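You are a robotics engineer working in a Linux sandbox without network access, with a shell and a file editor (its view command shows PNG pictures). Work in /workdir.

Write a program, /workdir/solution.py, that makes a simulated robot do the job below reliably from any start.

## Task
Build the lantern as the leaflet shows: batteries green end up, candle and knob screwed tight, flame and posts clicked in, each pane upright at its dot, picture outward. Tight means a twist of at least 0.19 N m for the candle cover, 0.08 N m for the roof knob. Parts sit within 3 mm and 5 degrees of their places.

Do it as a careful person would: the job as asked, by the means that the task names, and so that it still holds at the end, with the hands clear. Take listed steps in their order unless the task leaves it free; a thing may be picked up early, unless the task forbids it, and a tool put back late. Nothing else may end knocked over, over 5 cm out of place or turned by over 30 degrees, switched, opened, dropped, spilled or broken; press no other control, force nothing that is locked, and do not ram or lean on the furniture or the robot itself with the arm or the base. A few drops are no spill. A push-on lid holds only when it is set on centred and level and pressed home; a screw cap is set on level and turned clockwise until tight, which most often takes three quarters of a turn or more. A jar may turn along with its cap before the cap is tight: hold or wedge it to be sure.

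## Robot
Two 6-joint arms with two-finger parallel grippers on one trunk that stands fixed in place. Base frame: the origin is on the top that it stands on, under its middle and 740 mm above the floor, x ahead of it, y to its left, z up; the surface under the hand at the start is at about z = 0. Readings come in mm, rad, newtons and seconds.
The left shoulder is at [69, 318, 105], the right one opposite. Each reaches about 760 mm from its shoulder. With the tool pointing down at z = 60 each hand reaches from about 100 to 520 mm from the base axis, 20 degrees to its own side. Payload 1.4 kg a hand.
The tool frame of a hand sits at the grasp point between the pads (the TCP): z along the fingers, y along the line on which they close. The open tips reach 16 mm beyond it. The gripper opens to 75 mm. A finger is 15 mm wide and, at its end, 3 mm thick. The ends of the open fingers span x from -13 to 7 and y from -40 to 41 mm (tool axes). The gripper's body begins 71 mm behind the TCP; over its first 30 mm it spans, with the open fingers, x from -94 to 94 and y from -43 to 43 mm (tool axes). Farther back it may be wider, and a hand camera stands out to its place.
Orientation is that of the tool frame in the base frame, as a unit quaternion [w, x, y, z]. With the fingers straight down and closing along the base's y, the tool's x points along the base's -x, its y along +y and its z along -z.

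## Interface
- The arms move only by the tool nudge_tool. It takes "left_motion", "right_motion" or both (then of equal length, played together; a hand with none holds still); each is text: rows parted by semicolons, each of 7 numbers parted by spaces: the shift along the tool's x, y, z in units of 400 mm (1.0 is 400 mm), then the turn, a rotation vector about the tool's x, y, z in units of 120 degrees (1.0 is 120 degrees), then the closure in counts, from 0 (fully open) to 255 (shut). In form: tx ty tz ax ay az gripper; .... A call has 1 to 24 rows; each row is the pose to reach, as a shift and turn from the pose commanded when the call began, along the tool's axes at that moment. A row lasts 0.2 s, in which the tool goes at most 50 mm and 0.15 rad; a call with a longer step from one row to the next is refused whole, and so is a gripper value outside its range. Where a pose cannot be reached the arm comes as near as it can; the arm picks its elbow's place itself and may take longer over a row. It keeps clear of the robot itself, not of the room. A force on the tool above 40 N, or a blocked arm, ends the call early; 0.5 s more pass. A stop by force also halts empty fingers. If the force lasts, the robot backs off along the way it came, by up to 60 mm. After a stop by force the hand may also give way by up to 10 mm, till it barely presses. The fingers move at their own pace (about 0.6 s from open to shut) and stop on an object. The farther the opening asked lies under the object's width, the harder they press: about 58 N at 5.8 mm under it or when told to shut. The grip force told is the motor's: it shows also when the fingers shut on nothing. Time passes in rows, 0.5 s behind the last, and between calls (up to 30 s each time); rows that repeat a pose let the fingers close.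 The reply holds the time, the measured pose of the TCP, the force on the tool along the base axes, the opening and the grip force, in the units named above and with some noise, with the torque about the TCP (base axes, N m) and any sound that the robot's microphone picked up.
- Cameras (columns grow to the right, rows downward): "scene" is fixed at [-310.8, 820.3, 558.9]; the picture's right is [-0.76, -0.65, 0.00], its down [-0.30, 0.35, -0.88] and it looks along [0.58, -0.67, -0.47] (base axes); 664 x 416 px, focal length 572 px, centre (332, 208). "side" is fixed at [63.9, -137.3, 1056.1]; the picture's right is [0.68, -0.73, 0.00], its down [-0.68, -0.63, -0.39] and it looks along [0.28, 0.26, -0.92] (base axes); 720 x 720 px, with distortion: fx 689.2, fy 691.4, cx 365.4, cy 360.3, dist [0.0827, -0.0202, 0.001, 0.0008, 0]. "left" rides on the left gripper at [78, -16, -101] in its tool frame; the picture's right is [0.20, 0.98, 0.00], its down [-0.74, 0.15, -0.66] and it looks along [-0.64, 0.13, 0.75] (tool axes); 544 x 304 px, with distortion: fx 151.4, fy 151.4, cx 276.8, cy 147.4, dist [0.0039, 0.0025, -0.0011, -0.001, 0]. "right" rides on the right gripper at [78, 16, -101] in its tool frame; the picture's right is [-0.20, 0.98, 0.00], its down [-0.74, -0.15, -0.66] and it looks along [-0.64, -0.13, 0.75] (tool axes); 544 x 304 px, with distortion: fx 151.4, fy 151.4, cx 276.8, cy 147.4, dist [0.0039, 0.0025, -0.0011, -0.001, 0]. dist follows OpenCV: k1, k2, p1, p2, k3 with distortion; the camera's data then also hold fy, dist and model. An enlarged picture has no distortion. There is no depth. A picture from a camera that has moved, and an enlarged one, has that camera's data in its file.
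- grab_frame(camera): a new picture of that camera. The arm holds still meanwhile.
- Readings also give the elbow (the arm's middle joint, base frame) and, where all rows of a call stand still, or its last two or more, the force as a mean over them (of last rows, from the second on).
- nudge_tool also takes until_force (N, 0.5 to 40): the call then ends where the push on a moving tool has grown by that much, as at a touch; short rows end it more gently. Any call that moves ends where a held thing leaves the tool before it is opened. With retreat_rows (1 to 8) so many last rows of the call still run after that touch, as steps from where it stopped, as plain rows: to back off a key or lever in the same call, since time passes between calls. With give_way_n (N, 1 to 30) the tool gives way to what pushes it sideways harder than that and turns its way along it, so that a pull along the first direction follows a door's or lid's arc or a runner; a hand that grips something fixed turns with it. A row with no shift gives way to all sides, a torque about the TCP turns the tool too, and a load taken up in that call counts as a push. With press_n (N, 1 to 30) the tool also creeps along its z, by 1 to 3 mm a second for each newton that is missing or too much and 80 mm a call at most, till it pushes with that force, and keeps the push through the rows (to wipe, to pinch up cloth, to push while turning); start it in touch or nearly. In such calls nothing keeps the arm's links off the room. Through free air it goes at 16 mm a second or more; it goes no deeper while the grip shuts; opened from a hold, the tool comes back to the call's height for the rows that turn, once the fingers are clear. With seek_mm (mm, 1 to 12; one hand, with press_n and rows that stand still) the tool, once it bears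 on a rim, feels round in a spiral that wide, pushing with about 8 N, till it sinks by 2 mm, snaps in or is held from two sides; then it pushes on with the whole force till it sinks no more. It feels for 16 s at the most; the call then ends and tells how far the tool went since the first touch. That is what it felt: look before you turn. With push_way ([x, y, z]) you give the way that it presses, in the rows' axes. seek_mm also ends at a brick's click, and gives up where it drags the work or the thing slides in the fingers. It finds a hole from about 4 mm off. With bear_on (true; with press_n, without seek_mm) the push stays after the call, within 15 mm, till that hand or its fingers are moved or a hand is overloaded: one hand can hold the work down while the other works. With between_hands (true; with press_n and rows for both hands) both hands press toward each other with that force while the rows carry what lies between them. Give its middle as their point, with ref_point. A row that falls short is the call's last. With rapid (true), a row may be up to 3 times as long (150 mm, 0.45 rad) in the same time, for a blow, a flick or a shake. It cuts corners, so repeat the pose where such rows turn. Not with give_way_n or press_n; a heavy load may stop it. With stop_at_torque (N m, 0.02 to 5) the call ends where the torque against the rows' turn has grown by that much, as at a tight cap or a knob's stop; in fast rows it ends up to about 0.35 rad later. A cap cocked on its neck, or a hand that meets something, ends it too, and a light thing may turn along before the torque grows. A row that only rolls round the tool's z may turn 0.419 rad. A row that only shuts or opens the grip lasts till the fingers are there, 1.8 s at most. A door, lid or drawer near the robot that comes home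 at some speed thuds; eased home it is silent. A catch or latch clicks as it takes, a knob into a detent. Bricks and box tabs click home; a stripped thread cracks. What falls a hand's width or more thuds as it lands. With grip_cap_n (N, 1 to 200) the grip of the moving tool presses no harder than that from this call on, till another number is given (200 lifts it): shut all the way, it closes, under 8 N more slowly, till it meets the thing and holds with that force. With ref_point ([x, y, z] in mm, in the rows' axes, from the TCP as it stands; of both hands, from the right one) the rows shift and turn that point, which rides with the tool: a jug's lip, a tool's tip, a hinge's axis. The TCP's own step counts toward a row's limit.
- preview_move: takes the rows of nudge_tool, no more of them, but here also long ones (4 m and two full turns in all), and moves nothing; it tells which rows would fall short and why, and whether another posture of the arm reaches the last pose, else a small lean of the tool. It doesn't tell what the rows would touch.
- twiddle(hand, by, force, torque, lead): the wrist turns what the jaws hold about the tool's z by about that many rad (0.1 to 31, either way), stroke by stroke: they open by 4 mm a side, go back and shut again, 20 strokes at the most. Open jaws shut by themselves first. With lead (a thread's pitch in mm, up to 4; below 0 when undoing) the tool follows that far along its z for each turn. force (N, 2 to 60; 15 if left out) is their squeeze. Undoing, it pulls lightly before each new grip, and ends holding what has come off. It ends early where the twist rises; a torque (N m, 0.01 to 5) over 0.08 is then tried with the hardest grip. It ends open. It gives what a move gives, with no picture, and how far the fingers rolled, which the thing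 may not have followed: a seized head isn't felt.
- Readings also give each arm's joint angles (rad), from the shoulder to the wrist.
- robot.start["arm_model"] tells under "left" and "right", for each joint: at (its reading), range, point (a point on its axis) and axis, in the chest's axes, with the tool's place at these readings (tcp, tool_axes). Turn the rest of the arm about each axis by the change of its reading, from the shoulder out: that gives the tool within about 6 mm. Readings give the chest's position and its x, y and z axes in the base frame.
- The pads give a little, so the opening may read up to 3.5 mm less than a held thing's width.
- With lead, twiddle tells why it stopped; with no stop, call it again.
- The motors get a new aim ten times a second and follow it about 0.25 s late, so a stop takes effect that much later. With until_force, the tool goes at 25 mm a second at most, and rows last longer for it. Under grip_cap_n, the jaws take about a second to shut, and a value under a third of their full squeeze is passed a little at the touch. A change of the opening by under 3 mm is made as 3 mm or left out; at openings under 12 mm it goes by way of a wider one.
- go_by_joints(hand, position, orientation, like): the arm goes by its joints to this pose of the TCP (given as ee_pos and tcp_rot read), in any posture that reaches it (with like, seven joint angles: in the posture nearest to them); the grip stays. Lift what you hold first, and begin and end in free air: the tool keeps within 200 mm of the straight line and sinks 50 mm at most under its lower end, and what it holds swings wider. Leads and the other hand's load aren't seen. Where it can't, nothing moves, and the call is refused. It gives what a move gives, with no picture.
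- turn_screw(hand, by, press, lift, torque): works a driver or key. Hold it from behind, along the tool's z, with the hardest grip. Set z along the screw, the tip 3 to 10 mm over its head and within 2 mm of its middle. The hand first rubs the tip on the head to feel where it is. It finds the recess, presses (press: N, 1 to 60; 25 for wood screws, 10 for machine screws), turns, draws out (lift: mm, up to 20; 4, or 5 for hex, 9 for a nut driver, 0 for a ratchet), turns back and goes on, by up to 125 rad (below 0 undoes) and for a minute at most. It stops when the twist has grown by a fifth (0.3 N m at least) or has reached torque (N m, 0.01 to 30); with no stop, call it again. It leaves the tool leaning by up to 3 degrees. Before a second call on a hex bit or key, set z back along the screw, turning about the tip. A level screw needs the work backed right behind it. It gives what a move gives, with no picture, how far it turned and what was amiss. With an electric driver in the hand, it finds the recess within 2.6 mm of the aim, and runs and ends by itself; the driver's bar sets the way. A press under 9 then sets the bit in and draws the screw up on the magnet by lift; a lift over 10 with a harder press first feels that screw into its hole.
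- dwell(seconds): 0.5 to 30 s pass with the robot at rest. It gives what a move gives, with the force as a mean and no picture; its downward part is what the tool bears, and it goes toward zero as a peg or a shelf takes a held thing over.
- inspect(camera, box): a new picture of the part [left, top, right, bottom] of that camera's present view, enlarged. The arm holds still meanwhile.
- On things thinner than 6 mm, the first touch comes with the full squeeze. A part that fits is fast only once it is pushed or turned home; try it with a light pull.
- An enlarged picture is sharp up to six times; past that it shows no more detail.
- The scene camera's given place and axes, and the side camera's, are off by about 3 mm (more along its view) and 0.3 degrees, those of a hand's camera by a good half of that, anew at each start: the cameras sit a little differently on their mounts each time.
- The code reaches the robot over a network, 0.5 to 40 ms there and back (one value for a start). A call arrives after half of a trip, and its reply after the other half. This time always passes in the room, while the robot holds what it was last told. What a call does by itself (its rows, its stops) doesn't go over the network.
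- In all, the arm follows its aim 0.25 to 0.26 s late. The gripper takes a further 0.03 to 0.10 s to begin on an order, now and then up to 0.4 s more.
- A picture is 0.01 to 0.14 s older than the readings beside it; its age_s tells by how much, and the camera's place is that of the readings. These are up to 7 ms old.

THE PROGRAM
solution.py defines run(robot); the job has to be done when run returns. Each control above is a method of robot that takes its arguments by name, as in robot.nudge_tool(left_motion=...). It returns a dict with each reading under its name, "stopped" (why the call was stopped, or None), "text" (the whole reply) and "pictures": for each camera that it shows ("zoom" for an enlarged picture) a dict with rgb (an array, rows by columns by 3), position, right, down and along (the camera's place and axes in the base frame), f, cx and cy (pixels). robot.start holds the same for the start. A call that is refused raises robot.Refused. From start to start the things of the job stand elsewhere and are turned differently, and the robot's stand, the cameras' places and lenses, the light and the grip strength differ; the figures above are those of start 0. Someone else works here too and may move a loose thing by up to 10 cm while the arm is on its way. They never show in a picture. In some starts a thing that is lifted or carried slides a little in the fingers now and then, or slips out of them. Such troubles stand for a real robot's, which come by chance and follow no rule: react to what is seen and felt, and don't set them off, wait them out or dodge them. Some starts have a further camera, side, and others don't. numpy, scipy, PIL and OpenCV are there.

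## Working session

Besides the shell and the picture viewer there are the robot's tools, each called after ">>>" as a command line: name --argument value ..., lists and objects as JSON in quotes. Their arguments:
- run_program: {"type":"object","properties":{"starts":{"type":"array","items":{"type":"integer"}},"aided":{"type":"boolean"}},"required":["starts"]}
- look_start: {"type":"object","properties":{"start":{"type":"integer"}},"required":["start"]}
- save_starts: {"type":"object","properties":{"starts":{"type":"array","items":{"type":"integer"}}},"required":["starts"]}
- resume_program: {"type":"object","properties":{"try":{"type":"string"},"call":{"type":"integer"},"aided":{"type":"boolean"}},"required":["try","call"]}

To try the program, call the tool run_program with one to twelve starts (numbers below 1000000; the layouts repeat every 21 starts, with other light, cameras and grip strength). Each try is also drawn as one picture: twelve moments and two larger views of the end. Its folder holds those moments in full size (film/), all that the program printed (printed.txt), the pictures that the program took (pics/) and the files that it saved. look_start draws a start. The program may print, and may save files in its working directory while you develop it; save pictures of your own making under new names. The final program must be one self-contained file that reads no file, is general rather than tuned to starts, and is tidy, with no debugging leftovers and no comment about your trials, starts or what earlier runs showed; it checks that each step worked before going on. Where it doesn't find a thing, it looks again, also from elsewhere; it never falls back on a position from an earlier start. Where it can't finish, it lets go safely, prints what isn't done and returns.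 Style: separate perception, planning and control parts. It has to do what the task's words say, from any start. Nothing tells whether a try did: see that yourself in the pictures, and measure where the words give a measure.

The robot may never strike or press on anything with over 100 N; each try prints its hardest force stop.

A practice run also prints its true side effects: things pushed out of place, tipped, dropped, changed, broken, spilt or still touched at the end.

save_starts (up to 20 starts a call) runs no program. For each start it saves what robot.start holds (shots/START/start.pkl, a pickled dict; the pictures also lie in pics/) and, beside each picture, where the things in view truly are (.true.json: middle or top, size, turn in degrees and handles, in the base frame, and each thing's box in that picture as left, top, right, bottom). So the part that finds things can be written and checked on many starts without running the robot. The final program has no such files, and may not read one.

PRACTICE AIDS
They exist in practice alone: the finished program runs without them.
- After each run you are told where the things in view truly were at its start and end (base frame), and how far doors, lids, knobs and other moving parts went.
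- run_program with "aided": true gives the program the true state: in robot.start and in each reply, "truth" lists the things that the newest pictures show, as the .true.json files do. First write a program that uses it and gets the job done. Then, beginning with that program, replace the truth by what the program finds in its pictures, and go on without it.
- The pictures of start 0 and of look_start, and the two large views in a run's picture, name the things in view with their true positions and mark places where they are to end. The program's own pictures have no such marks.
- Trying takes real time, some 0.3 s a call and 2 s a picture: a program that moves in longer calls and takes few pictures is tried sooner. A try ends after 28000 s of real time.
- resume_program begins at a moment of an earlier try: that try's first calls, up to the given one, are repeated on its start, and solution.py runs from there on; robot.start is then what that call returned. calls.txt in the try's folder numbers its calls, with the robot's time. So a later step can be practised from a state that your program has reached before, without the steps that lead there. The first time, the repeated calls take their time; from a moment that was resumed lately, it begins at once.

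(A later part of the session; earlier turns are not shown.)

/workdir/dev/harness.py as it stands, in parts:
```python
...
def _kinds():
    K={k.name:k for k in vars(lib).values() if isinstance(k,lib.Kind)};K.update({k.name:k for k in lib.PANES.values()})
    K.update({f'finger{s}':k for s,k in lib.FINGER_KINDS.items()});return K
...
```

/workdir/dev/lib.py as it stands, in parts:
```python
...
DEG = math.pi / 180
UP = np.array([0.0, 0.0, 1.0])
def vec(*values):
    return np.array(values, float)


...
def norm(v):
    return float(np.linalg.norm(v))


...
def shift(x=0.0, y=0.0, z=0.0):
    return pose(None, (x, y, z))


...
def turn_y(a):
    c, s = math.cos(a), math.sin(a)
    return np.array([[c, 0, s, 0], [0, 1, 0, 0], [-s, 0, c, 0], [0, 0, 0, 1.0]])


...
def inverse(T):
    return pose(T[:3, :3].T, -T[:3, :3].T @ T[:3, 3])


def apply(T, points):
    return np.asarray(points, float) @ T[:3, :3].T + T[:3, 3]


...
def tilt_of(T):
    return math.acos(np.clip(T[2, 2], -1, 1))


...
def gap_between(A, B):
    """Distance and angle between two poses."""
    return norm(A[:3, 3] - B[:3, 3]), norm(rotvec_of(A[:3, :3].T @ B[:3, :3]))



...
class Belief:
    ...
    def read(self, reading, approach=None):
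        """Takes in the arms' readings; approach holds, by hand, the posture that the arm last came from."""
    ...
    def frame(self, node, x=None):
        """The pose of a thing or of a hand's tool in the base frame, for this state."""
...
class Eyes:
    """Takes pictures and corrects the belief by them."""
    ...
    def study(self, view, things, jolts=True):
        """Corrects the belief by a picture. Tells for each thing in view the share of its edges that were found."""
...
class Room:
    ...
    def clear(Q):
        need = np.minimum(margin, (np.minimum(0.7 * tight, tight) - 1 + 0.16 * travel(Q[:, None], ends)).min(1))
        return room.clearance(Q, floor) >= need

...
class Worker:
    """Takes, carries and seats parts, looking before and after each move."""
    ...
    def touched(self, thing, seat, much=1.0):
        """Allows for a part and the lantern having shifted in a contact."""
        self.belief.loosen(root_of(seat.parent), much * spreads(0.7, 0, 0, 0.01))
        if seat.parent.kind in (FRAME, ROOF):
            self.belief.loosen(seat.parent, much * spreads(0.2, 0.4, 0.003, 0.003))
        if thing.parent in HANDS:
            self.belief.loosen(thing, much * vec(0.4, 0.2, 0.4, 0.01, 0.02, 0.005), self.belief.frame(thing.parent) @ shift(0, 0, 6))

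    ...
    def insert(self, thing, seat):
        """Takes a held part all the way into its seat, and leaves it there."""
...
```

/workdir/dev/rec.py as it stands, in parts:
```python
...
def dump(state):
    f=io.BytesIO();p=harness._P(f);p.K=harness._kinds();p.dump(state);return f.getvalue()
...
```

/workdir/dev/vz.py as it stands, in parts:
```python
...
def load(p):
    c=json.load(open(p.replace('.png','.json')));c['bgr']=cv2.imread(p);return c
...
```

>>> run_program --starts '[191,192,193,194,195,196,198,199]'

```text
start 191: the program ran to its end; ended at 1120 s after 1192 calls; force stops 0; side effects: none; picture: runs/046_start191/film.png
truly, at the start (base frame, mm): lantern base middle [264.0, 161.0, 19.0], turned 75.0 degrees; battery middle [425.0, 266.0, 25.0], turned -45.0 degrees; battery middle [446.0, 232.0, 25.0], turned -4.0 degrees; battery middle [374.0, -64.0, 25.0], turned -23.0 degrees; giraffe pane middle [283.0, 362.0, 60.0], turned -95.0 degrees; fish pane middle [378.0, 474.0, 60.0], turned -95.0 degrees; flower pane middle [298.0, 481.0, 60.0], turned -95.0 degrees; butterfly pane middle [367.0, 355.0, 60.0], turned -95.0 degrees; top frame middle [474.0, -175.0, 22.0], turned -97.0 degrees; lantern roof middle [458.0, 53.0, 35.0], turned -83.0 degrees; candle cover middle [143.0, -62.0, 31.0], turned 121.0 degrees; flame tip middle [348.0, -234.0, 6.0], turned 99.0 degrees; lantern post middle [492.0, 478.0, 71.0], turned -102.0 degrees; lantern post middle [481.0, 428.0, 71.0], turned -102.0 degrees; lantern post middle [470.0, 377.0, 71.0], turned -102.0 degrees; lantern post middle [460.0, 326.0, 71.0], turned -102.0 degrees
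truly, at the end (base frame, mm): lantern base middle [263.0, 172.0, 19.0], turned -118.0 degrees; battery middle [255.0, 157.0, 49.0], turned 89.0 degrees; battery middle [263.0, 172.0, 49.0], turned 147.0 degrees; battery middle [270.0, 186.0, 49.0], turned -174.0 degrees; giraffe pane middle [220.0, 194.0, 79.0], turned -118.0 degrees; fish pane middle [241.0, 129.0, 79.0], turned -28.0 degrees; flower pane middle [305.0, 150.0, 79.0], turned 62.0 degrees; butterfly pane middle [285.0, 214.0, 79.0], turned 152.0 degrees; top frame middle [263.0, 172.0, 138.0], turned -28.0 degrees; lantern roof middle [263.0, 172.0, 170.0], turned -119.0 degrees; candle cover middle [263.0, 172.0, 55.0], turned 150.0 degrees; lantern post middle [243.0, 237.0, 77.0], turned 63.0 degrees; lantern post middle [328.0, 192.0, 77.0], turned 64.0 degrees; lantern post middle [283.0, 107.0, 77.0], turned 62.0 degrees; lantern post middle [198.0, 152.0, 77.0], turned 62.0 degrees; roof knob middle [263.0, 172.0, 208.0], turned -102.0 degrees
The lantern is built.

start 192: the program ran to its end; ended at 1346 s after 1235 calls; force stops 0; side effects: none; picture: runs/046_start192/film.png
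truly, at the start (base frame, mm): lantern base middle [276.0, 205.0, 19.0], turned 172.0 degrees; battery middle [125.0, -58.0, 25.0], turned 1.0 degrees; battery middle [201.0, 82.0, 25.0], turned 163.0 degrees; battery middle [175.0, -62.0, 25.0], turned -125.0 degrees; giraffe pane middle [257.0, 365.0, 60.0], turned -70.0 degrees; fish pane middle [296.0, 506.0, 60.0], turned -70.0 degrees; flower pane middle [221.0, 479.0, 60.0], turned -70.0 degrees; butterfly pane middle [337.0, 393.0, 60.0], turned -70.0 degrees; top frame middle [462.0, -121.0, 22.0], turned -109.0 degrees; lantern roof middle [479.0, 105.0, 35.0], turned -90.0 degrees; candle cover middle [358.0, 52.0, 31.0], turned -64.0 degrees; flame tip middle [415.0, 260.0, 6.0], turned -89.0 degrees; lantern post middle [502.0, 535.0, 71.0], turned -108.0 degrees; lantern post middle [486.0, 486.0, 71.0], turned -108.0 degrees; lantern post middle [470.0, 436.0, 71.0], turned -108.0 degrees; lantern post middle [454.0, 387.0, 71.0], turned -108.0 degrees
truly, at the end (base frame, mm): lantern base middle [288.0, 192.0, 19.0], turned 15.0 degrees; battery middle [304.0, 196.0, 49.0], turned -90.0 degrees; battery middle [272.0, 188.0, 49.0], turned 43.0 degrees; battery middle [288.0, 192.0, 49.0], turned 128.0 degrees; giraffe pane middle [301.0, 145.0, 79.0], turned 15.0 degrees; fish pane middle [334.0, 204.0, 79.0], turned 105.0 degrees; flower pane middle [275.0, 238.0, 79.0], turned -165.0 degrees; butterfly pane middle [242.0, 180.0, 79.0], turned -75.0 degrees; top frame middle [288.0, 192.0, 138.0], turned -166.0 degrees; lantern roof middle [288.0, 192.0, 170.0], turned -167.0 degrees; candle cover middle [288.0, 192.0, 55.0], turned -20.0 degrees; flame tip middle [288.0, 192.0, 97.0],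 turned 65.0 degrees; lantern post middle [254.0, 133.0, 77.0], turned 15.0 degrees; lantern post middle [229.0, 226.0, 77.0], turned 106.0 degrees; lantern post middle [322.0, 251.0, 77.0], turned 106.0 degrees; lantern post middle [346.0, 158.0, 77.0], turned 105.0 degrees
The lantern is built.

start 193: the program ran to its end; ended at 1048 s after 1099 calls; force stops 0; side effects: none; picture: runs/046_start193/film.png
truly, at the start (base frame, mm): lantern base middle [307.0, -70.0, 19.0], turned -90.0 degrees; battery middle [352.0, -221.0, 25.0], turned 39.0 degrees; battery middle [316.0, -212.0, 25.0], turned -38.0 degrees; battery middle [149.0, -434.0, 25.0], turned 99.0 degrees; giraffe pane middle [272.0, 84.0, 60.0], turned -80.0 degrees; fish pane middle [333.0, 217.0, 60.0], turned -80.0 degrees; flower pane middle [255.0, 203.0, 60.0], turned -80.0 degrees; butterfly pane middle [355.0, 99.0, 60.0], turned -80.0 degrees; top frame middle [463.0, -382.0, 22.0], turned -62.0 degrees; lantern roof middle [470.0, -151.0, 35.0], turned 6.0 degrees; candle cover middle [139.0, -196.0, 31.0], turned -138.0 degrees; flame tip middle [319.0, -470.0, 6.0], turned -134.0 degrees; lantern post middle [526.0, 297.0, 71.0], turned -112.0 degrees; lantern post middle [507.0, 248.0, 71.0], turned -112.0 degrees; lantern post middle [487.0, 200.0, 71.0], turned -112.0 degrees; lantern post middle [468.0, 152.0, 71.0], turned -112.0 degrees
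truly, at the end (base frame, mm): lantern base middle [212.0, -73.0, 19.0], turned 12.0 degrees; battery middle [211.0, -72.0, 49.0], turned 171.0 degrees; battery middle [195.0, -76.0, 49.0], turned 140.0 degrees; battery middle [228.0, -69.0, 49.0], turned 24.0 degrees; giraffe pane middle [222.0, -119.0, 79.0], turned 12.0 degrees; fish pane middle [258.0, -62.0, 79.0], turned 102.0 degrees; flower pane middle [201.0, -25.0, 79.0], turned -168.0 degrees; butterfly pane middle [164.0, -83.0, 79.0], turned -78.0 degrees; top frame middle [212.0, -73.0, 138.0], turned -78.0 degrees; lantern roof middle [212.0, -73.0, 170.0], turned 11.0 degrees; candle cover middle [212.0, -73.0, 55.0], turned 158.0 degrees; lantern post middle [175.0, -129.0, 77.0], turned 12.0 degrees; lantern post middle [155.0, -36.0, 77.0], turned 12.0 degrees; lantern post middle [249.0, -16.0, 77.0], turned -79.0 degrees; lantern post middle [269.0, -110.0, 77.0], turned -79.0 degrees; roof knob middle [212.0, -73.0, 208.0], turned -29.0 degrees
The lantern is built.

start 194: the program ran to its end; ended at 1147 s after 1214 calls; force stops 0; side effects: none; picture: runs/046_start194/film.png
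truly, at the start (base frame, mm): lantern base middle [306.0, 183.0, 19.0], turned -90.0 degrees; battery middle [123.0, 88.0, 25.0], turned -28.0 degrees; battery middle [297.0, 284.0, 25.0], turned -24.0 degrees; battery middle [314.0, -6.0, 25.0], turned -148.0 degrees; giraffe pane middle [274.0, 392.0, 60.0], turned -94.0 degrees; fish pane middle [366.0, 506.0, 60.0], turned -94.0 degrees; flower pane middle [287.0, 512.0, 60.0], turned -94.0 degrees; butterfly pane middle [358.0, 386.0, 60.0], turned -94.0 degrees; top frame middle [451.0, -71.0, 22.0], turned -77.0 degrees; lantern roof middle [480.0, 102.0, 35.0], turned -87.0 degrees; candle cover middle [432.0, 238.0, 31.0], turned -58.0 degrees; flame tip middle [166.0, 190.0, 6.0], turned 84.0 degrees; lantern post middle [507.0, 517.0, 71.0], turned -100.0 degrees; lantern post middle [498.0, 465.0, 71.0], turned -100.0 degrees; lantern post middle [489.0, 414.0, 71.0], turned -100.0 degrees; lantern post middle [480.0, 363.0, 71.0], turned -100.0 degrees
truly, at the end (base frame, mm): lantern base middle [294.0, 188.0, 19.0], turned -121.0 degrees; battery middle [293.0, 187.0, 49.0], turned -14.0 degrees; battery middle [302.0, 202.0, 49.0], turned -131.0 degrees; battery middle [285.0, 173.0, 49.0], turned 166.0 degrees; giraffe pane middle [252.0, 212.0, 79.0], turned -121.0 degrees; fish pane middle [269.0, 146.0, 79.0], turned -31.0 degrees; flower pane middle [335.0, 163.0, 79.0], turned 59.0 degrees; butterfly pane middle [318.0, 228.0, 79.0], turned 149.0 degrees; top frame middle [294.0, 187.0, 138.0], turned -31.0 degrees; lantern roof middle [294.0, 187.0, 170.0], turned -122.0 degrees; candle cover middle [294.0, 188.0, 55.0], turned 75.0 degrees; flame tip middle [294.0, 188.0, 97.0],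 turned 88.0 degrees; lantern post middle [277.0, 253.0, 77.0], turned 148.0 degrees; lantern post middle [359.0, 204.0, 77.0], turned -121.0 degrees; lantern post middle [310.0, 122.0, 77.0], turned -121.0 degrees; lantern post middle [228.0, 171.0, 77.0], turned -121.0 degrees
The lantern is built.

start 195: the program ran to its end; ended at 1099 s after 1176 calls; force stops 0; side effects: none; picture: runs/046_start195/film.png
truly, at the start (base frame, mm): lantern base middle [316.0, 129.0, 19.0], turned -119.0 degrees; battery middle [488.0, 60.0, 25.0], turned 119.0 degrees; battery middle [184.0, 237.0, 25.0], turned 97.0 degrees; battery middle [431.0, -5.0, 25.0], turned -165.0 degrees; giraffe pane middle [303.0, 338.0, 60.0], turned -96.0 degrees; fish pane middle [399.0, 448.0, 60.0], turned -96.0 degrees; flower pane middle [320.0, 457.0, 60.0], turned -96.0 degrees; butterfly pane middle [381.0, 330.0, 59.0], turned -96.0 degrees; top frame middle [443.0, -167.0, 22.0], turned -105.0 degrees; lantern roof middle [496.0, 177.0, 35.0], turned 0.0 degrees; candle cover middle [293.0, -247.0, 31.0], turned -27.0 degrees; flame tip middle [164.0, 69.0, 6.0], turned 146.0 degrees; lantern post middle [471.0, 457.0, 71.0], turned -87.0 degrees; lantern post middle [474.0, 405.0, 71.0], turned -87.0 degrees; lantern post middle [476.0, 353.0, 71.0], turned -87.0 degrees; lantern post middle [479.0, 302.0, 71.0], turned -87.0 degrees
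truly, at the end (base frame, mm): lantern base middle [312.0, 147.0, 19.0], turned -161.0 degrees; battery middle [312.0, 147.0, 49.0], turned 81.0 degrees; battery middle [328.0, 152.0, 49.0], turned 87.0 degrees; battery middle [296.0, 141.0, 49.0], turned -175.0 degrees; giraffe pane middle [296.0, 192.0, 79.0], turned -160.0 degrees; fish pane middle [267.0, 130.0, 79.0], turned -70.0 degrees; flower pane middle [328.0, 101.0, 79.0], turned 20.0 degrees; butterfly pane middle [357.0, 163.0, 79.0], turned 109.0 degrees; top frame middle [312.0, 147.0, 138.0], turned -71.0 degrees; lantern roof middle [312.0, 147.0, 170.0], turned 18.0 degrees; flame tip middle [312.0, 147.0, 97.0], turned -146.0 degrees; lantern post middle [341.0, 208.0, 77.0], turned -160.0 degrees; lantern post middle [373.0, 117.0, 77.0], turned -161.0 degrees; lantern post middle [283.0, 85.0, 77.0], turned -160.0 degrees; lantern post middle [251.0, 176.0, 77.0], turned -162.0 degrees; roof knob middle [312.0, 147.0, 208.0], turned -165.0 degrees
The lantern is built.

start 196: the program ran to its end; ended at 1102 s after 1192 calls; force stops 0; side effects: none; picture: runs/046_start196/film.png
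truly, at the start (base frame, mm): lantern base middle [308.0, 174.0, 19.0], turned -94.0 degrees; battery middle [296.0, -211.0, 25.0], turned -179.0 degrees; battery middle [347.0, -24.0, 25.0], turned 177.0 degrees; battery middle [179.0, -92.0, 25.0], turned -75.0 degrees; giraffe pane middle [298.0, 388.0, 60.0], turned -100.0 degrees; fish pane middle [402.0, 491.0, 60.0], turned -100.0 degrees; flower pane middle [324.0, 505.0, 60.0], turned -100.0 degrees; butterfly pane middle [381.0, 373.0, 60.0], turned -100.0 degrees; top frame middle [454.0, -51.0, 22.0], turned -82.0 degrees; lantern roof middle [467.0, 152.0, 35.0], turned 93.0 degrees; candle cover middle [172.0, 204.0, 31.0], turned 91.0 degrees; flame tip middle [186.0, 30.0, 6.0], turned -24.0 degrees; lantern post middle [484.0, 512.0, 71.0], turned -87.0 degrees; lantern post middle [487.0, 460.0, 71.0], turned -87.0 degrees; lantern post middle [490.0, 408.0, 71.0], turned -87.0 degrees; lantern post middle [493.0, 356.0, 71.0], turned -87.0 degrees
truly, at the end (base frame, mm): lantern base middle [295.0, 196.0, 19.0], turned -91.0 degrees; battery middle [295.0, 213.0, 49.0], turned 29.0 degrees; battery middle [295.0, 196.0, 49.0], turned -11.0 degrees; giraffe pane middle [246.0, 197.0, 79.0], turned -91.0 degrees; fish pane middle [294.0, 148.0, 79.0], turned -1.0 degrees; flower pane middle [343.0, 196.0, 79.0], turned 89.0 degrees; butterfly pane middle [296.0, 244.0, 79.0], turned 179.0 degrees; top frame middle [295.0, 196.0, 138.0], turned -92.0 degrees; lantern roof middle [295.0, 196.0, 170.0], turned 177.0 degrees; candle cover middle [295.0, 196.0, 55.0], turned -105.0 degrees; flame tip middle [295.0, 196.0, 97.0], turned -108.0 degrees; lantern post middle [248.0, 245.0, 77.0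], turned -92.0 degrees; lantern post middle [344.0, 243.0, 77.0], turned -92.0 degrees; lantern post middle [342.0, 147.0, 77.0], turned -91.0 degrees; lantern post middle [246.0, 149.0, 77.0], turned -91.0 degrees; roof knob middle [295.0, 196.0, 208.0], turned -8.0 degrees
The lantern is built.

start 198: the program ran to its end; ended at 1181 s after 1180 calls; force stops 0; side effects: none; picture: runs/046_start198/film.png
truly, at the start (base frame, mm): lantern base middle [195.0, -146.0, 19.0], turned 7.0 degrees; battery middle [333.0, -114.0, 25.0], turned -149.0 degrees; battery middle [321.0, -477.0, 25.0], turned 139.0 degrees; battery middle [328.0, -260.0, 25.0], turned -171.0 degrees; giraffe pane middle [275.0, 43.0, 60.0], turned -93.0 degrees; fish pane middle [366.0, 158.0, 60.0], turned -93.0 degrees; flower pane middle [286.0, 162.0, 60.0], turned -93.0 degrees; butterfly pane middle [359.0, 38.0, 60.0], turned -93.0 degrees; top frame middle [480.0, -454.0, 22.0], turned -81.0 degrees; lantern roof middle [449.0, -252.0, 35.0], turned -102.0 degrees; candle cover middle [252.0, -571.0, 31.0], turned 47.0 degrees; flame tip middle [361.0, -541.0, 6.0], turned -10.0 degrees; lantern post middle [520.0, 148.0, 71.0], turned -96.0 degrees; lantern post middle [514.0, 96.0, 71.0], turned -96.0 degrees; lantern post middle [509.0, 45.0, 71.0], turned -96.0 degrees; lantern post middle [503.0, -7.0, 71.0], turned -96.0 degrees
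truly, at the end (base frame, mm): lantern base middle [208.0, -137.0, 19.0], turned -49.0 degrees; battery middle [198.0, -124.0, 49.0], turned 120.0 degrees; battery middle [219.0, -149.0, 49.0], turned 141.0 degrees; giraffe pane middle [173.0, -168.0, 79.0], turned -49.0 degrees; fish pane middle [240.0, -172.0, 79.0], turned 41.0 degrees; flower pane middle [244.0, -105.0, 79.0], turned 131.0 degrees; butterfly pane middle [177.0, -100.0, 79.0], turned -139.0 degrees; top frame middle [208.0, -137.0, 138.0], turned -49.0 degrees; lantern roof middle [208.0, -137.0, 170.0], turned -50.0 degrees; candle cover middle [208.0, -137.0, 55.0], turned -76.0 degrees; flame tip middle [208.0, -137.0, 96.0], turned 101.0 degrees; lantern post middle [276.0, -141.0, 77.0], turned 131.0 degrees; lantern post middle [213.0, -69.0, 77.0], turned 131.0 degrees; lantern post middle [140.0, -132.0, 77.0], turned 132.0 degrees; lantern post middle [204.0, -204.0, 77.0], turned 131.0 degrees; roof knob middle [208.0, -137.0, 208.0], turned -55.0 degrees
The lantern is built.

start 199: the program ran to its end; ended at 1026 s after 1123 calls; force stops 0; side effects: none; picture: runs/046_start199/film.png
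truly, at the start (base frame, mm): lantern base middle [186.0, -12.0, 19.0], turned -103.0 degrees; battery middle [149.0, -326.0, 25.0], turned 96.0 degrees; battery middle [496.0, -132.0, 25.0], turned -93.0 degrees; battery middle [441.0, -140.0, 25.0], turned 171.0 degrees; giraffe pane middle [230.0, 178.0, 60.0], turned -96.0 degrees; fish pane middle [326.0, 288.0, 60.0], turned -96.0 degrees; flower pane middle [247.0, 297.0, 60.0], turned -96.0 degrees; butterfly pane middle [314.0, 169.0, 60.0], turned -96.0 degrees; top frame middle [377.0, -309.0, 22.0], turned -79.0 degrees; lantern roof middle [407.0, -5.0, 35.0], turned 54.0 degrees; candle cover middle [342.0, -156.0, 31.0], turned -54.0 degrees; flame tip middle [511.0, -199.0, 6.0], turned -173.0 degrees; lantern post middle [460.0, 292.0, 71.0], turned -102.0 degrees; lantern post middle [450.0, 241.0, 71.0], turned -102.0 degrees; lantern post middle [439.0, 190.0, 71.0], turned -102.0 degrees; lantern post middle [428.0, 139.0, 71.0], turned -102.0 degrees
truly, at the end (base frame, mm): lantern base middle [174.0, -7.0, 19.0], turned -61.0 degrees; battery middle [166.0, 8.0, 49.0], turned -102.0 degrees; battery middle [182.0, -22.0, 49.0], turned -17.0 degrees; battery middle [175.0, -7.0, 49.0], turned -114.0 degrees; giraffe pane middle [132.0, -31.0, 79.0], turned -61.0 degrees; fish pane middle [197.0, -49.0, 79.0], turned 29.0 degrees; flower pane middle [216.0, 15.0, 79.0], turned 119.0 degrees; butterfly pane middle [152.0, 35.0, 79.0], turned -151.0 degrees; top frame middle [174.0, -7.0, 138.0], turned -62.0 degrees; lantern roof middle [174.0, -7.0, 170.0], turned 27.0 degrees; candle cover middle [174.0, -7.0, 55.0], turned -159.0 degrees; flame tip middle [174.0, -7.0, 96.0], turned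 -61.0 degrees; lantern post middle [193.0, 58.0, 77.0], turned -62.0 degrees; lantern post middle [155.0, -72.0, 77.0], turned -151.0 degrees; lantern post middle [239.0, -26.0, 77.0], turned -62.0 degrees; lantern post middle [109.0, 12.0, 77.0], turned -61.0 degrees
The lantern is built.
```

```bash
cd /workdir && grep TROUBLE runs/046_*/log.txt | cut -c1-200; cat > dev/replay.py <<'E'
import sys,os,io,glob,pickle,types,time
sys.path.insert(0,'/workdir/dev');os.makedirs('/tmp/w',exist_ok=True);os.chdir('/tmp/w')
os.environ['OMP_NUM_THREADS']=os.environ['OPENBLAS_NUM_THREADS']='1'
import lib,harness,numpy as np,copy,cv2
from lib import *
cv2.setNumThreads(1)
harness.SAVE['pics']=False
lib.Eyes.fit=harness._fit;lib.Eyes.study=harness._study
TR=[];lib.trace=lambda *a:TR.append(a)
ROBOT=types.SimpleNamespace(start=pickle.load(open('/workdir/shots/3/start.pkl','rb')))
def play(ep,corrupt=None,studies=99):
    u=harness._U(io.BytesIO(ep[0]));u.K=harness._kinds();belief,seat,thing=u.load()
    eyes=Eyes(ROBOT,belief);w=Worker(belief,eyes,None);out=[thing.local.copy()];sh=[];TR.clear()
    for e in ep[1:]:
        if e[0]=='read': belief.read(e[1],e[2])
        elif e[0]=='touched':
            if corrupt and len(out)==1:
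                d,a=corrupt;H=belief.frame(thing.parent);y=H[:3,1];up=UP-y*y[2]
                thing.local=inverse(H)@shift(*up*d)@H@shift(0,0,6)@turn_y(a*DEG)@shift(0,0,-6)@thing.local
            w.touched(thing,seat,e[1])
        else:
            v=copy.copy(e[1]);v.rgb=v.rgb.astype(np.float32)
            s=eyes.study(v,[belief.things[k] for k in e[2]]);out.append(thing.local.copy());sh.append(round(s.get(thing,-1),2))
            if len(sh)>=studies: break
    return thing,out,sh
def err(thing,A,B):
    k=thing.kind;feet=k.corners[::2] if k.folds else vec(0,0,k.low[2])[None]
    return float(np.linalg.norm(apply(A,feet)-apply(B,feet),axis=1).max())
def ref(f):
    ep=pickle.load(open(f,'rb'));thing,out,sh=play(ep);return out,sh,[t[1] for t in TR]
FILES=sorted(glob.glob('/workdir/runs/04[6-9]_*/ep/*.pkl'))
def name(f): return f.split('/')[3][9:]+' '+f.split('/')[-1][:-4]
if __name__=='__main__':
    from multiprocessing import Pool
    R=dict(zip(FILES,Pool(2).map(ref,FILES)));pickle.dump(R,open('/workdir/dev/refs.pkl','wb'))
    for f,(out,sh,tr) in R.items():
        D=out[0]@inverse(out[-1]);p=vec(0,0,6);mv=inverse(out[0])[:3,:3]@(apply(inverse(D),p)-p);an=gap_between(out[0],out[-1])[1]/DEG
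        if norm(mv)>2.5 or tr: print(name(f),mv.round(1),round(tilt_of(inverse(out[0])@out[-1])/DEG),sh,tr)
E
time python dev/replay.py
```

```text
runs/046_start198/log.txt:     TROUBLE flower pane Trouble('the fingers do not come down round the flower pane')
191 0590_giraffe_pane [ 0.8 -0.1 -3.6] 0 [0.89, 1.0, 0.93, 0.98, 0.89, 1.0] []
192 0148_battery [-0.5  2.1  2.1] 1 [0.97, 0.9, 0.75, 0.77, 0.81, 0.77, 0.94, 0.87, 0.89, 0.87] ['jolt']
193 0644_fish_pane [-1.9 -0.2 -3.3] 4 [0.87, 0.97, 0.73, 1.0, 0.7, 1.0] ['jolt']
195 0826_top_frame [0.1 0.1 0.1] 0 [0.96, 0.94, 0.97, 0.96, 0.95, 0.98, 0.93, 0.97] ['jolt']
196 0719_flower_pane [-0.3 -0.1 -7.4] 2 [0.82, 1.0, 0.98, 0.99] ['shake', 'jolt']
198 0660_fish_pane [-3.6 -0.2 -3.2] 5 [0.89, 0.97, 0.91, 1.0, 0.91, 0.97, 0.89, 0.95, 0.92, 0.97] ['jolt']
198 0727_flower_pane [ 8.3  0.3 -1. ] 0 [0.96, 0.96, 1.0, 1.0] ['jolt']
199 0226_battery [-0.6 -0.3  0.5] 1 [1.0, 0.85, 0.95, 0.88, 0.72, 0.82, 0.85, 0.72, 0.9, 0.75] ['jolt', 'jolt']
real	0m38.404s
user	1m11.935s
sys	0m0.752s
```

```bash
cd /workdir && cat > dev/replay2.py <<'E'
from replay import *
from multiprocessing import Pool
R=pickle.load(open('/workdir/dev/refs.pkl','rb'))
DS={'battery':(3,6,10),'cover':(5,10,16),'flame':(3,6),'post':(4,8,12,18),'pane':(5,10,15,20),'frame':(2,4),'roof':(4,8),'knob':(3,6)}
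def job(a):
    f,d,an=a;ep=pickle.load(open(f,'rb'));t=time.process_time();thing,out,sh=play(ep,(d,an),4);return [err(thing,o,R[f][0][-1]) for o in out[1:]],sh,[t[1] for t in TR],time.process_time()-t
rng=np.random.default_rng(0);J=[]
for f in FILES:
    k=f[:-4].split('_')[-1]
    for d in (0,)+DS[k]: J.append((f,d,rng.uniform(-8,8)*(d>0)))
only=sys.argv[2:];J=[j for j in J if not only or j[0][:-4].split('_')[-1] in only]
step=int(sys.argv[1]);fs=sorted({j[0] for j in J},key=lambda f:(f[:-4].split('_')[-1],f))[::step];J=[j for j in J if j[0] in fs]
res=Pool(2).map(job,J,4);T={}
for (f,d,an),r in zip(J,res): T.setdefault((f[:-4].split('_')[-1],d),[]).append(r)
for k,rs in sorted(T.items()):
    E=np.array([r[0] for r in rs]);print(k,len(rs),'>2.5mm after each look',(E>2.5).sum(0),'med',np.median(E[:,-1]).round(1),'max',E[:,-1].max().round(1),'cpu %.1f'%np.mean([r[3] for r in rs]))
pickle.dump(list(zip(J,res)),open('/tmp/w/res.pkl','wb'))
E
cd dev && time python replay2.py 1
```

```text
('battery', 0) 24 >2.5mm after each look [1 0 0 0] med 0.1 max 2.0 cpu 0.2
('battery', 3) 24 >2.5mm after each look [7 0 0 0] med 0.2 max 1.6 cpu 0.3
('battery', 6) 24 >2.5mm after each look [7 3 1 1] med 0.2 max 3.5 cpu 0.3
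('battery', 10) 24 >2.5mm after each look [22 18 18 18] med 8.8 max 10.8 cpu 0.4
('cover', 0) 8 >2.5mm after each look [0 0 0 0] med 0.0 max 0.0 cpu 0.2
('cover', 5) 8 >2.5mm after each look [0 0 0 0] med 0.0 max 0.9 cpu 0.2
('cover', 10) 8 >2.5mm after each look [0 0 0 0] med 0.0 max 0.1 cpu 0.2
('cover', 16) 8 >2.5mm after each look [8 8 8 8] med 15.5 max 15.9 cpu 0.6Traceback (most recent call last):
  File "/workdir/dev/replay2.py", line 16, in <module>
    E=np.array([r[0] for r in rs]);print(k,len(rs),'>2.5mm after each look',(E>2.5).sum(0),'med',np.median(E[:,-1]).round(1),'max',E[:,-1].max().round(1),'cpu %.1f'%np.mean([r[3] for r in rs]))
ValueError: setting an array element with a sequence. The requested array has an inhomogeneous shape after 1 dimensions. The detected shape was (8,) + inhomogeneous part.

real	2m16.155s
user	4m26.907s
sys	0m2.004s
```

```bash
cd /workdir && ls && wc -l src/* && cat dev/replay2.py && cat dev/replay.py
```

```text
dev
log.txt
pics
runs
shots
solution.py
src
start0
view
   163 src/a_geometry.py
   185 src/b_shape.py
   123 src/c_parts.py
   166 src/d_robot.py
   230 src/e_fit.py
   228 src/f_belief.py
   156 src/g_eyes.py
   393 src/h_find.py
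   513 src/i_plan.py
   186 src/j_control.py
   461 src/k_skills.py
   112 src/l_scout.py
   197 src/m_job.py
  3113 total
from replay import *
from multiprocessing import Pool
R=pickle.load(open('/workdir/dev/refs.pkl','rb'))
DS={'battery':(3,6,10),'cover':(5,10,16),'flame':(3,6),'post':(4,8,12,18),'pane':(5,10,15,20),'frame':(2,4),'roof':(4,8),'knob':(3,6)}
def job(a):
    f,d,an=a;ep=pickle.load(open(f,'rb'));t=time.process_time();thing,out,sh=play(ep,(d,an),4);return [err(thing,o,R[f][0][-1]) for o in out[1:]],sh,[t[1] for t in TR],time.process_time()-t
rng=np.random.default_rng(0);J=[]
for f in FILES:
    k=f[:-4].split('_')[-1]
    for d in (0,)+DS[k]: J.append((f,d,rng.uniform(-8,8)*(d>0)))
only=sys.argv[2:];J=[j for j in J if not only or j[0][:-4].split('_')[-1] in only]
step=int(sys.argv[1]);fs=sorted({j[0] for j in J},key=lambda f:(f[:-4].split('_')[-1],f))[::step];J=[j for j in J if j[0] in fs]
res=Pool(2).map(job,J,4);T={}
for (f,d,an),r in zip(J,res): T.setdefault((f[:-4].split('_')[-1],d),[]).append(r)
for k,rs in sorted(T.items()):
    E=np.array([r[0] for r in rs]);print(k,len(rs),'>2.5mm after each look',(E>2.5).sum(0),'med',np.median(E[:,-1]).round(1),'max',E[:,-1].max().round(1),'cpu %.1f'%np.mean([r[3] for r in rs]))
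pickle.dump(list(zip(J,res)),open('/tmp/w/res.pkl','wb'))
import sys,os,io,glob,pickle,types,time
sys.path.insert(0,'/workdir/dev');os.makedirs('/tmp/w',exist_ok=True);os.chdir('/tmp/w')
os.environ['OMP_NUM_THREADS']=os.environ['OPENBLAS_NUM_THREADS']='1'
import lib,harness,numpy as np,copy,cv2
from lib import *
cv2.setNumThreads(1)
harness.SAVE['pics']=False
lib.Eyes.fit=harness._fit;lib.Eyes.study=harness._study
TR=[];lib.trace=lambda *a:TR.append(a)
ROBOT=types.SimpleNamespace(start=pickle.load(open('/workdir/shots/3/start.pkl','rb')))
def play(ep,corrupt=None,studies=99):
    u=harness._U(io.BytesIO(ep[0]));u.K=harness._kinds();belief,seat,thing=u.load()
    eyes=Eyes(ROBOT,belief);w=Worker(belief,eyes,None);out=[thing.local.copy()];sh=[];TR.clear()
    for e in ep[1:]:
        if e[0]=='read': belief.read(e[1],e[2])
        elif e[0]=='touched':
            if corrupt and len(out)==1:
                d,a=corrupt;H=belief.frame(thing.parent);y=H[:3,1];up=UP-y*y[2]
                thing.local=inverse(H)@shift(*up*d)@H@shift(0,0,6)@turn_y(a*DEG)@shift(0,0,-6)@thing.local
            w.touched(thing,seat,e[1])
        else:
            v=copy.copy(e[1]);v.rgb=v.rgb.astype(np.float32)
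            s=eyes.study(v,[belief.things[k] for k in e[2]]);out.append(thing.local.copy());sh.append(round(s.get(thing,-1),2))
            if len(sh)>=studies: break
    return thing,out,sh
def err(thing,A,B):
    k=thing.kind;feet=k.corners[::2] if k.folds else vec(0,0,k.low[2])[None]
    return float(np.linalg.norm(apply(A,feet)-apply(B,feet),axis=1).max())
def ref(f):
    ep=pickle.load(open(f,'rb'));thing,out,sh=play(ep);return out,sh,[t[1] for t in TR]
FILES=sorted(glob.glob('/workdir/runs/04[6-9]_*/ep/*.pkl'))
def name(f): return f.split('/')[3][9:]+' '+f.split('/')[-1][:-4]
if __name__=='__main__':
    from multiprocessing import Pool
    R=dict(zip(FILES,Pool(2).map(ref,FILES)));pickle.dump(R,open('/workdir/dev/refs.pkl','wb'))
    for f,(out,sh,tr) in R.items():
        D=out[0]@inverse(out[-1]);p=vec(0,0,6);mv=inverse(out[0])[:3,:3]@(apply(inverse(D),p)-p);an=gap_between(out[0],out[-1])[1]/DEG
        if norm(mv)>2.5 or tr: print(name(f),mv.round(1),round(tilt_of(inverse(out[0])@out[-1])/DEG),sh,tr)
```

```bash
cd /workdir && cat src/g_eyes.py
```

```text
# ============================================================================
# Perception: looking at things
# ============================================================================

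class Eyes:
    """Takes pictures and corrects the belief by them."""

    ENOUGH, GOOD = 0.42, 0.7
    BLUR = vec(0.08, 0.08, 0.08, 0.0015, 0.0015, 0.0015)

    def __init__(self, robot, belief):
        self.robot, self.belief = robot, belief
        self.lenses = {name: View(name, picture) for name, picture in robot.start["pictures"].items()}

    def eye(self, camera):
        return self.belief.frame(self.belief.cameras[camera])

    def part(self, camera, box):
        reply = self.robot.inspect(camera=camera, box=[int(round(v)) for v in box])
        return View(camera, reply["pictures"]["zoom"], self.lenses[camera].grey)

    def panorama(self, camera):
        """All that a camera sees, pieced together from enlarged pictures."""
        lens, count = self.lenses[camera], 3 if camera in HANDS else 2
        size = vec(lens.width, lens.height)
        span = size / (count - 0.1)
        corners = itertools.product(*np.linspace(0, size - span, count).T)
        tiles = [self.robot.inspect(camera=camera, box=[int(v) for v in (*low, *(low + span))])["pictures"]["zoom"] for low in corners]
        focal = tiles[0]["f"]
        gain = focal / lens.focal[0]
        centre, canvas = (lens.centre + 0.5) * gain, np.zeros((*(size[::-1] * gain).astype(int), 3), np.uint8)
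        for tile in tiles:
            k = focal / tile["f"]
            warp = np.column_stack([k * np.eye(2), centre - 0.5 - k * vec(tile["cx"] - 0.5, tile["cy"] - 0.5)])
            cv2.warpAffine(np.asarray(tile["rgb"], np.uint8), warp, canvas.shape[1::-1], canvas, borderMode=cv2.BORDER_TRANSPARENT)
        return View(camera, dict(tiles[0], rgb=canvas, f=focal, fy=focal, cx=centre[0], cy=centre[1]), lens.grey).trimmed(0.022)

    def close_up(self, camera, points, margin):
        """An enlarged picture of these points and so many mm around them; None if they are out of view."""
        lens, local = self.lenses[camera], apply(inverse(self.eye(camera)), points)
        pixels = lens.project(local)
        seen = lens.inside(pixels, 4)
        if not seen.any():
            return None
        size = vec(lens.width, lens.height)
        border = margin * lens.focal[0] / local[seen, 2].min()
        low, high = pixels[seen].min(0) - border, pixels[seen].max(0) + border
        half = size / 2 * np.clip(((high - low) / size).max(), 1 / 6, 1)
        middle = np.clip((low + high) / 2, half, size - half)
        return self.part(camera, np.concatenate([middle - half, middle + half]))

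    def screens(self, camera, x=None):
        """What may hide something from a camera: bodies in its frame, and the arms' balls."""
        belief = self.belief
        back = inverse(belief.frame(belief.cameras[camera], x))
        things = belief.things + [finger for hand in HANDS for finger in belief.fingers[hand].values()]
        bodies = {thing: (back @ belief.frame(thing, x), thing.kind.shape.solids, thing.kind.skin) for thing in things}
        bodies.update({hand: (back @ belief.frame(hand, x), PALM, 2.0) for hand in HANDS})
        centres, radii = (np.concatenate(a) for a in zip(*([b[-COARSE_BALLS:] for b in belief.balls(hand)] for hand in HANDS)))
        centres = apply(back, centres)
        outside = np.linalg.norm(centres, axis=1) > radii + 3
        return bodies, (centres[outside], radii[outside])

    def sees(self, camera, points, but=()):
        """Which of these points a camera has in view."""
        local = apply(inverse(self.eye(camera)), points)
        bodies, balls = self.screens(camera)
        covered = hidden(local, [body for thing, body in bodies.items() if thing not in but], balls)
        return self.lenses[camera].inside(self.lenses[camera].project(local), 4) & ~covered

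    def study(self, view, things, jolts=True):
        """Corrects the belief by a picture. Tells for each thing in view the share of its edges that were found."""
        shares, things, tried = {}, list(things), set()
        if view is None:
            return shares
        fit, K = self.fit(view, things)
        while True:
            seen = {t: share for t, share, count in zip(things, fit.support, fit.counts) if count >= 8}
            shares.update(seen)
            if not seen:
                return shares
            worst = min(seen, key=seen.get)
            if jolts and seen[worst] < self.GOOD and root_of(worst) not in tried:
                tried.add(root_of(worst))
                fit, K = self.second_opinion(view, things, worst, fit, K)
            elif seen[worst] >= self.ENOUGH:
                self.accept(fit, K)
                return shares
            elif len(seen) > 1:
                things = [t for t in seen if t is not worst]
                fit, K = self.fit(view, things)
            else:
                return shares

    def accept(self, fit, K, only=None):
        """Takes a fit into the belief; or only what it tells of some things."""
        change, gain = K @ fit.x, K @ (np.eye(len(fit.x)) - fit.cov) @ K.T
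        if only:
            others = np.ones(len(change), bool)
            for thing in only:
                others[thing.slot] = False
            change[others], gain[np.ix_(others, others)] = 0, 0
        self.belief.correct(change, gain)

    def second_opinion(self, view, things, suspect, fit, K):
        """Fits again under each guess at what has shifted, and keeps the one that explains much more."""
        belief, k, guesses = self.belief, things.index(suspect), []
        if view.camera in HANDS and len({root_of(t) for t, count in zip(things, fit.counts) if count >= 8}) > 1:
            guesses.append((belief.shake, view.camera))
        guesses.append((belief.jolt, suspect))
        if root_of(suspect) is not suspect and not suspect.fixed:
            guesses.append((belief.unsettle, suspect))
        before, least = belief.P, max(fit.support[k] + 0.14, 0.58)
        best = fit.score + 7, before, fit, K
        for allow, subject in guesses:
            belief.P = before.copy()
            allow(subject)
            other, other_K = self.fit(view, things)
            if other.support[k] > least and other.score > best[0]:
                trace("jolted", allow.__name__, suspect.kind.name, fit.support[k], other.support[k], fit.score, other.score)
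                best = other.score + 3, belief.P, other, other_K
        belief.P = best[1]
        return best[2:]

    def fit(self, view, things):
        """Fits things to a picture. Gives the fit, and how the state follows from its unknowns."""
        belief, camera = self.belief, self.belief.cameras[view.camera]
        middles = [shift(*t.kind.middle) for t in things]
        weight = np.tile(vec(1, 1, 1, 50, 50, 50), len(things))
        G = np.vstack([belief.slope(t, camera, belief.frame(t) @ M) for t, M in zip(things, middles)]) * weight[:, None]
        blur = (np.tile(self.BLUR, len(things)) * weight) ** 2
        values, vectors = np.linalg.eigh(G @ belief.P @ G.T + np.diag(blur))
        standard = vectors / np.sqrt(values)
        K, B = belief.P @ G.T @ standard, (blur / weight)[:, None] * standard

        def places(u):
            x = belief.x + K @ u
            back = inverse(belief.frame(camera, x))
            return [back @ belief.frame(t, x) @ M @ nudge_of(b) @ inverse(M) for t, M, b in zip(things, middles, (B @ u).reshape(-1, 6))]

        def screens(u):
            bodies, balls = self.screens(view.camera, x=belief.x + K @ u)
            return [([body for other, body in bodies.items() if other is not t], balls) for t in things]

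        return Fit([(view, t.kind.shape) for t in things], places, screens, len(values)), K

    def look(self, cameras, things, points, margin=14):
        """Studies a close-up of these points from each camera that has them in view; tells the best shares."""
        best = {}
        for camera in cameras:
            if camera in self.lenses and self.sees(camera, points, but=things).any():
                for thing, share in self.study(self.close_up(camera, points, margin), things).items():
                    best[thing] = max(best.get(thing, 0), share)
        return best
```

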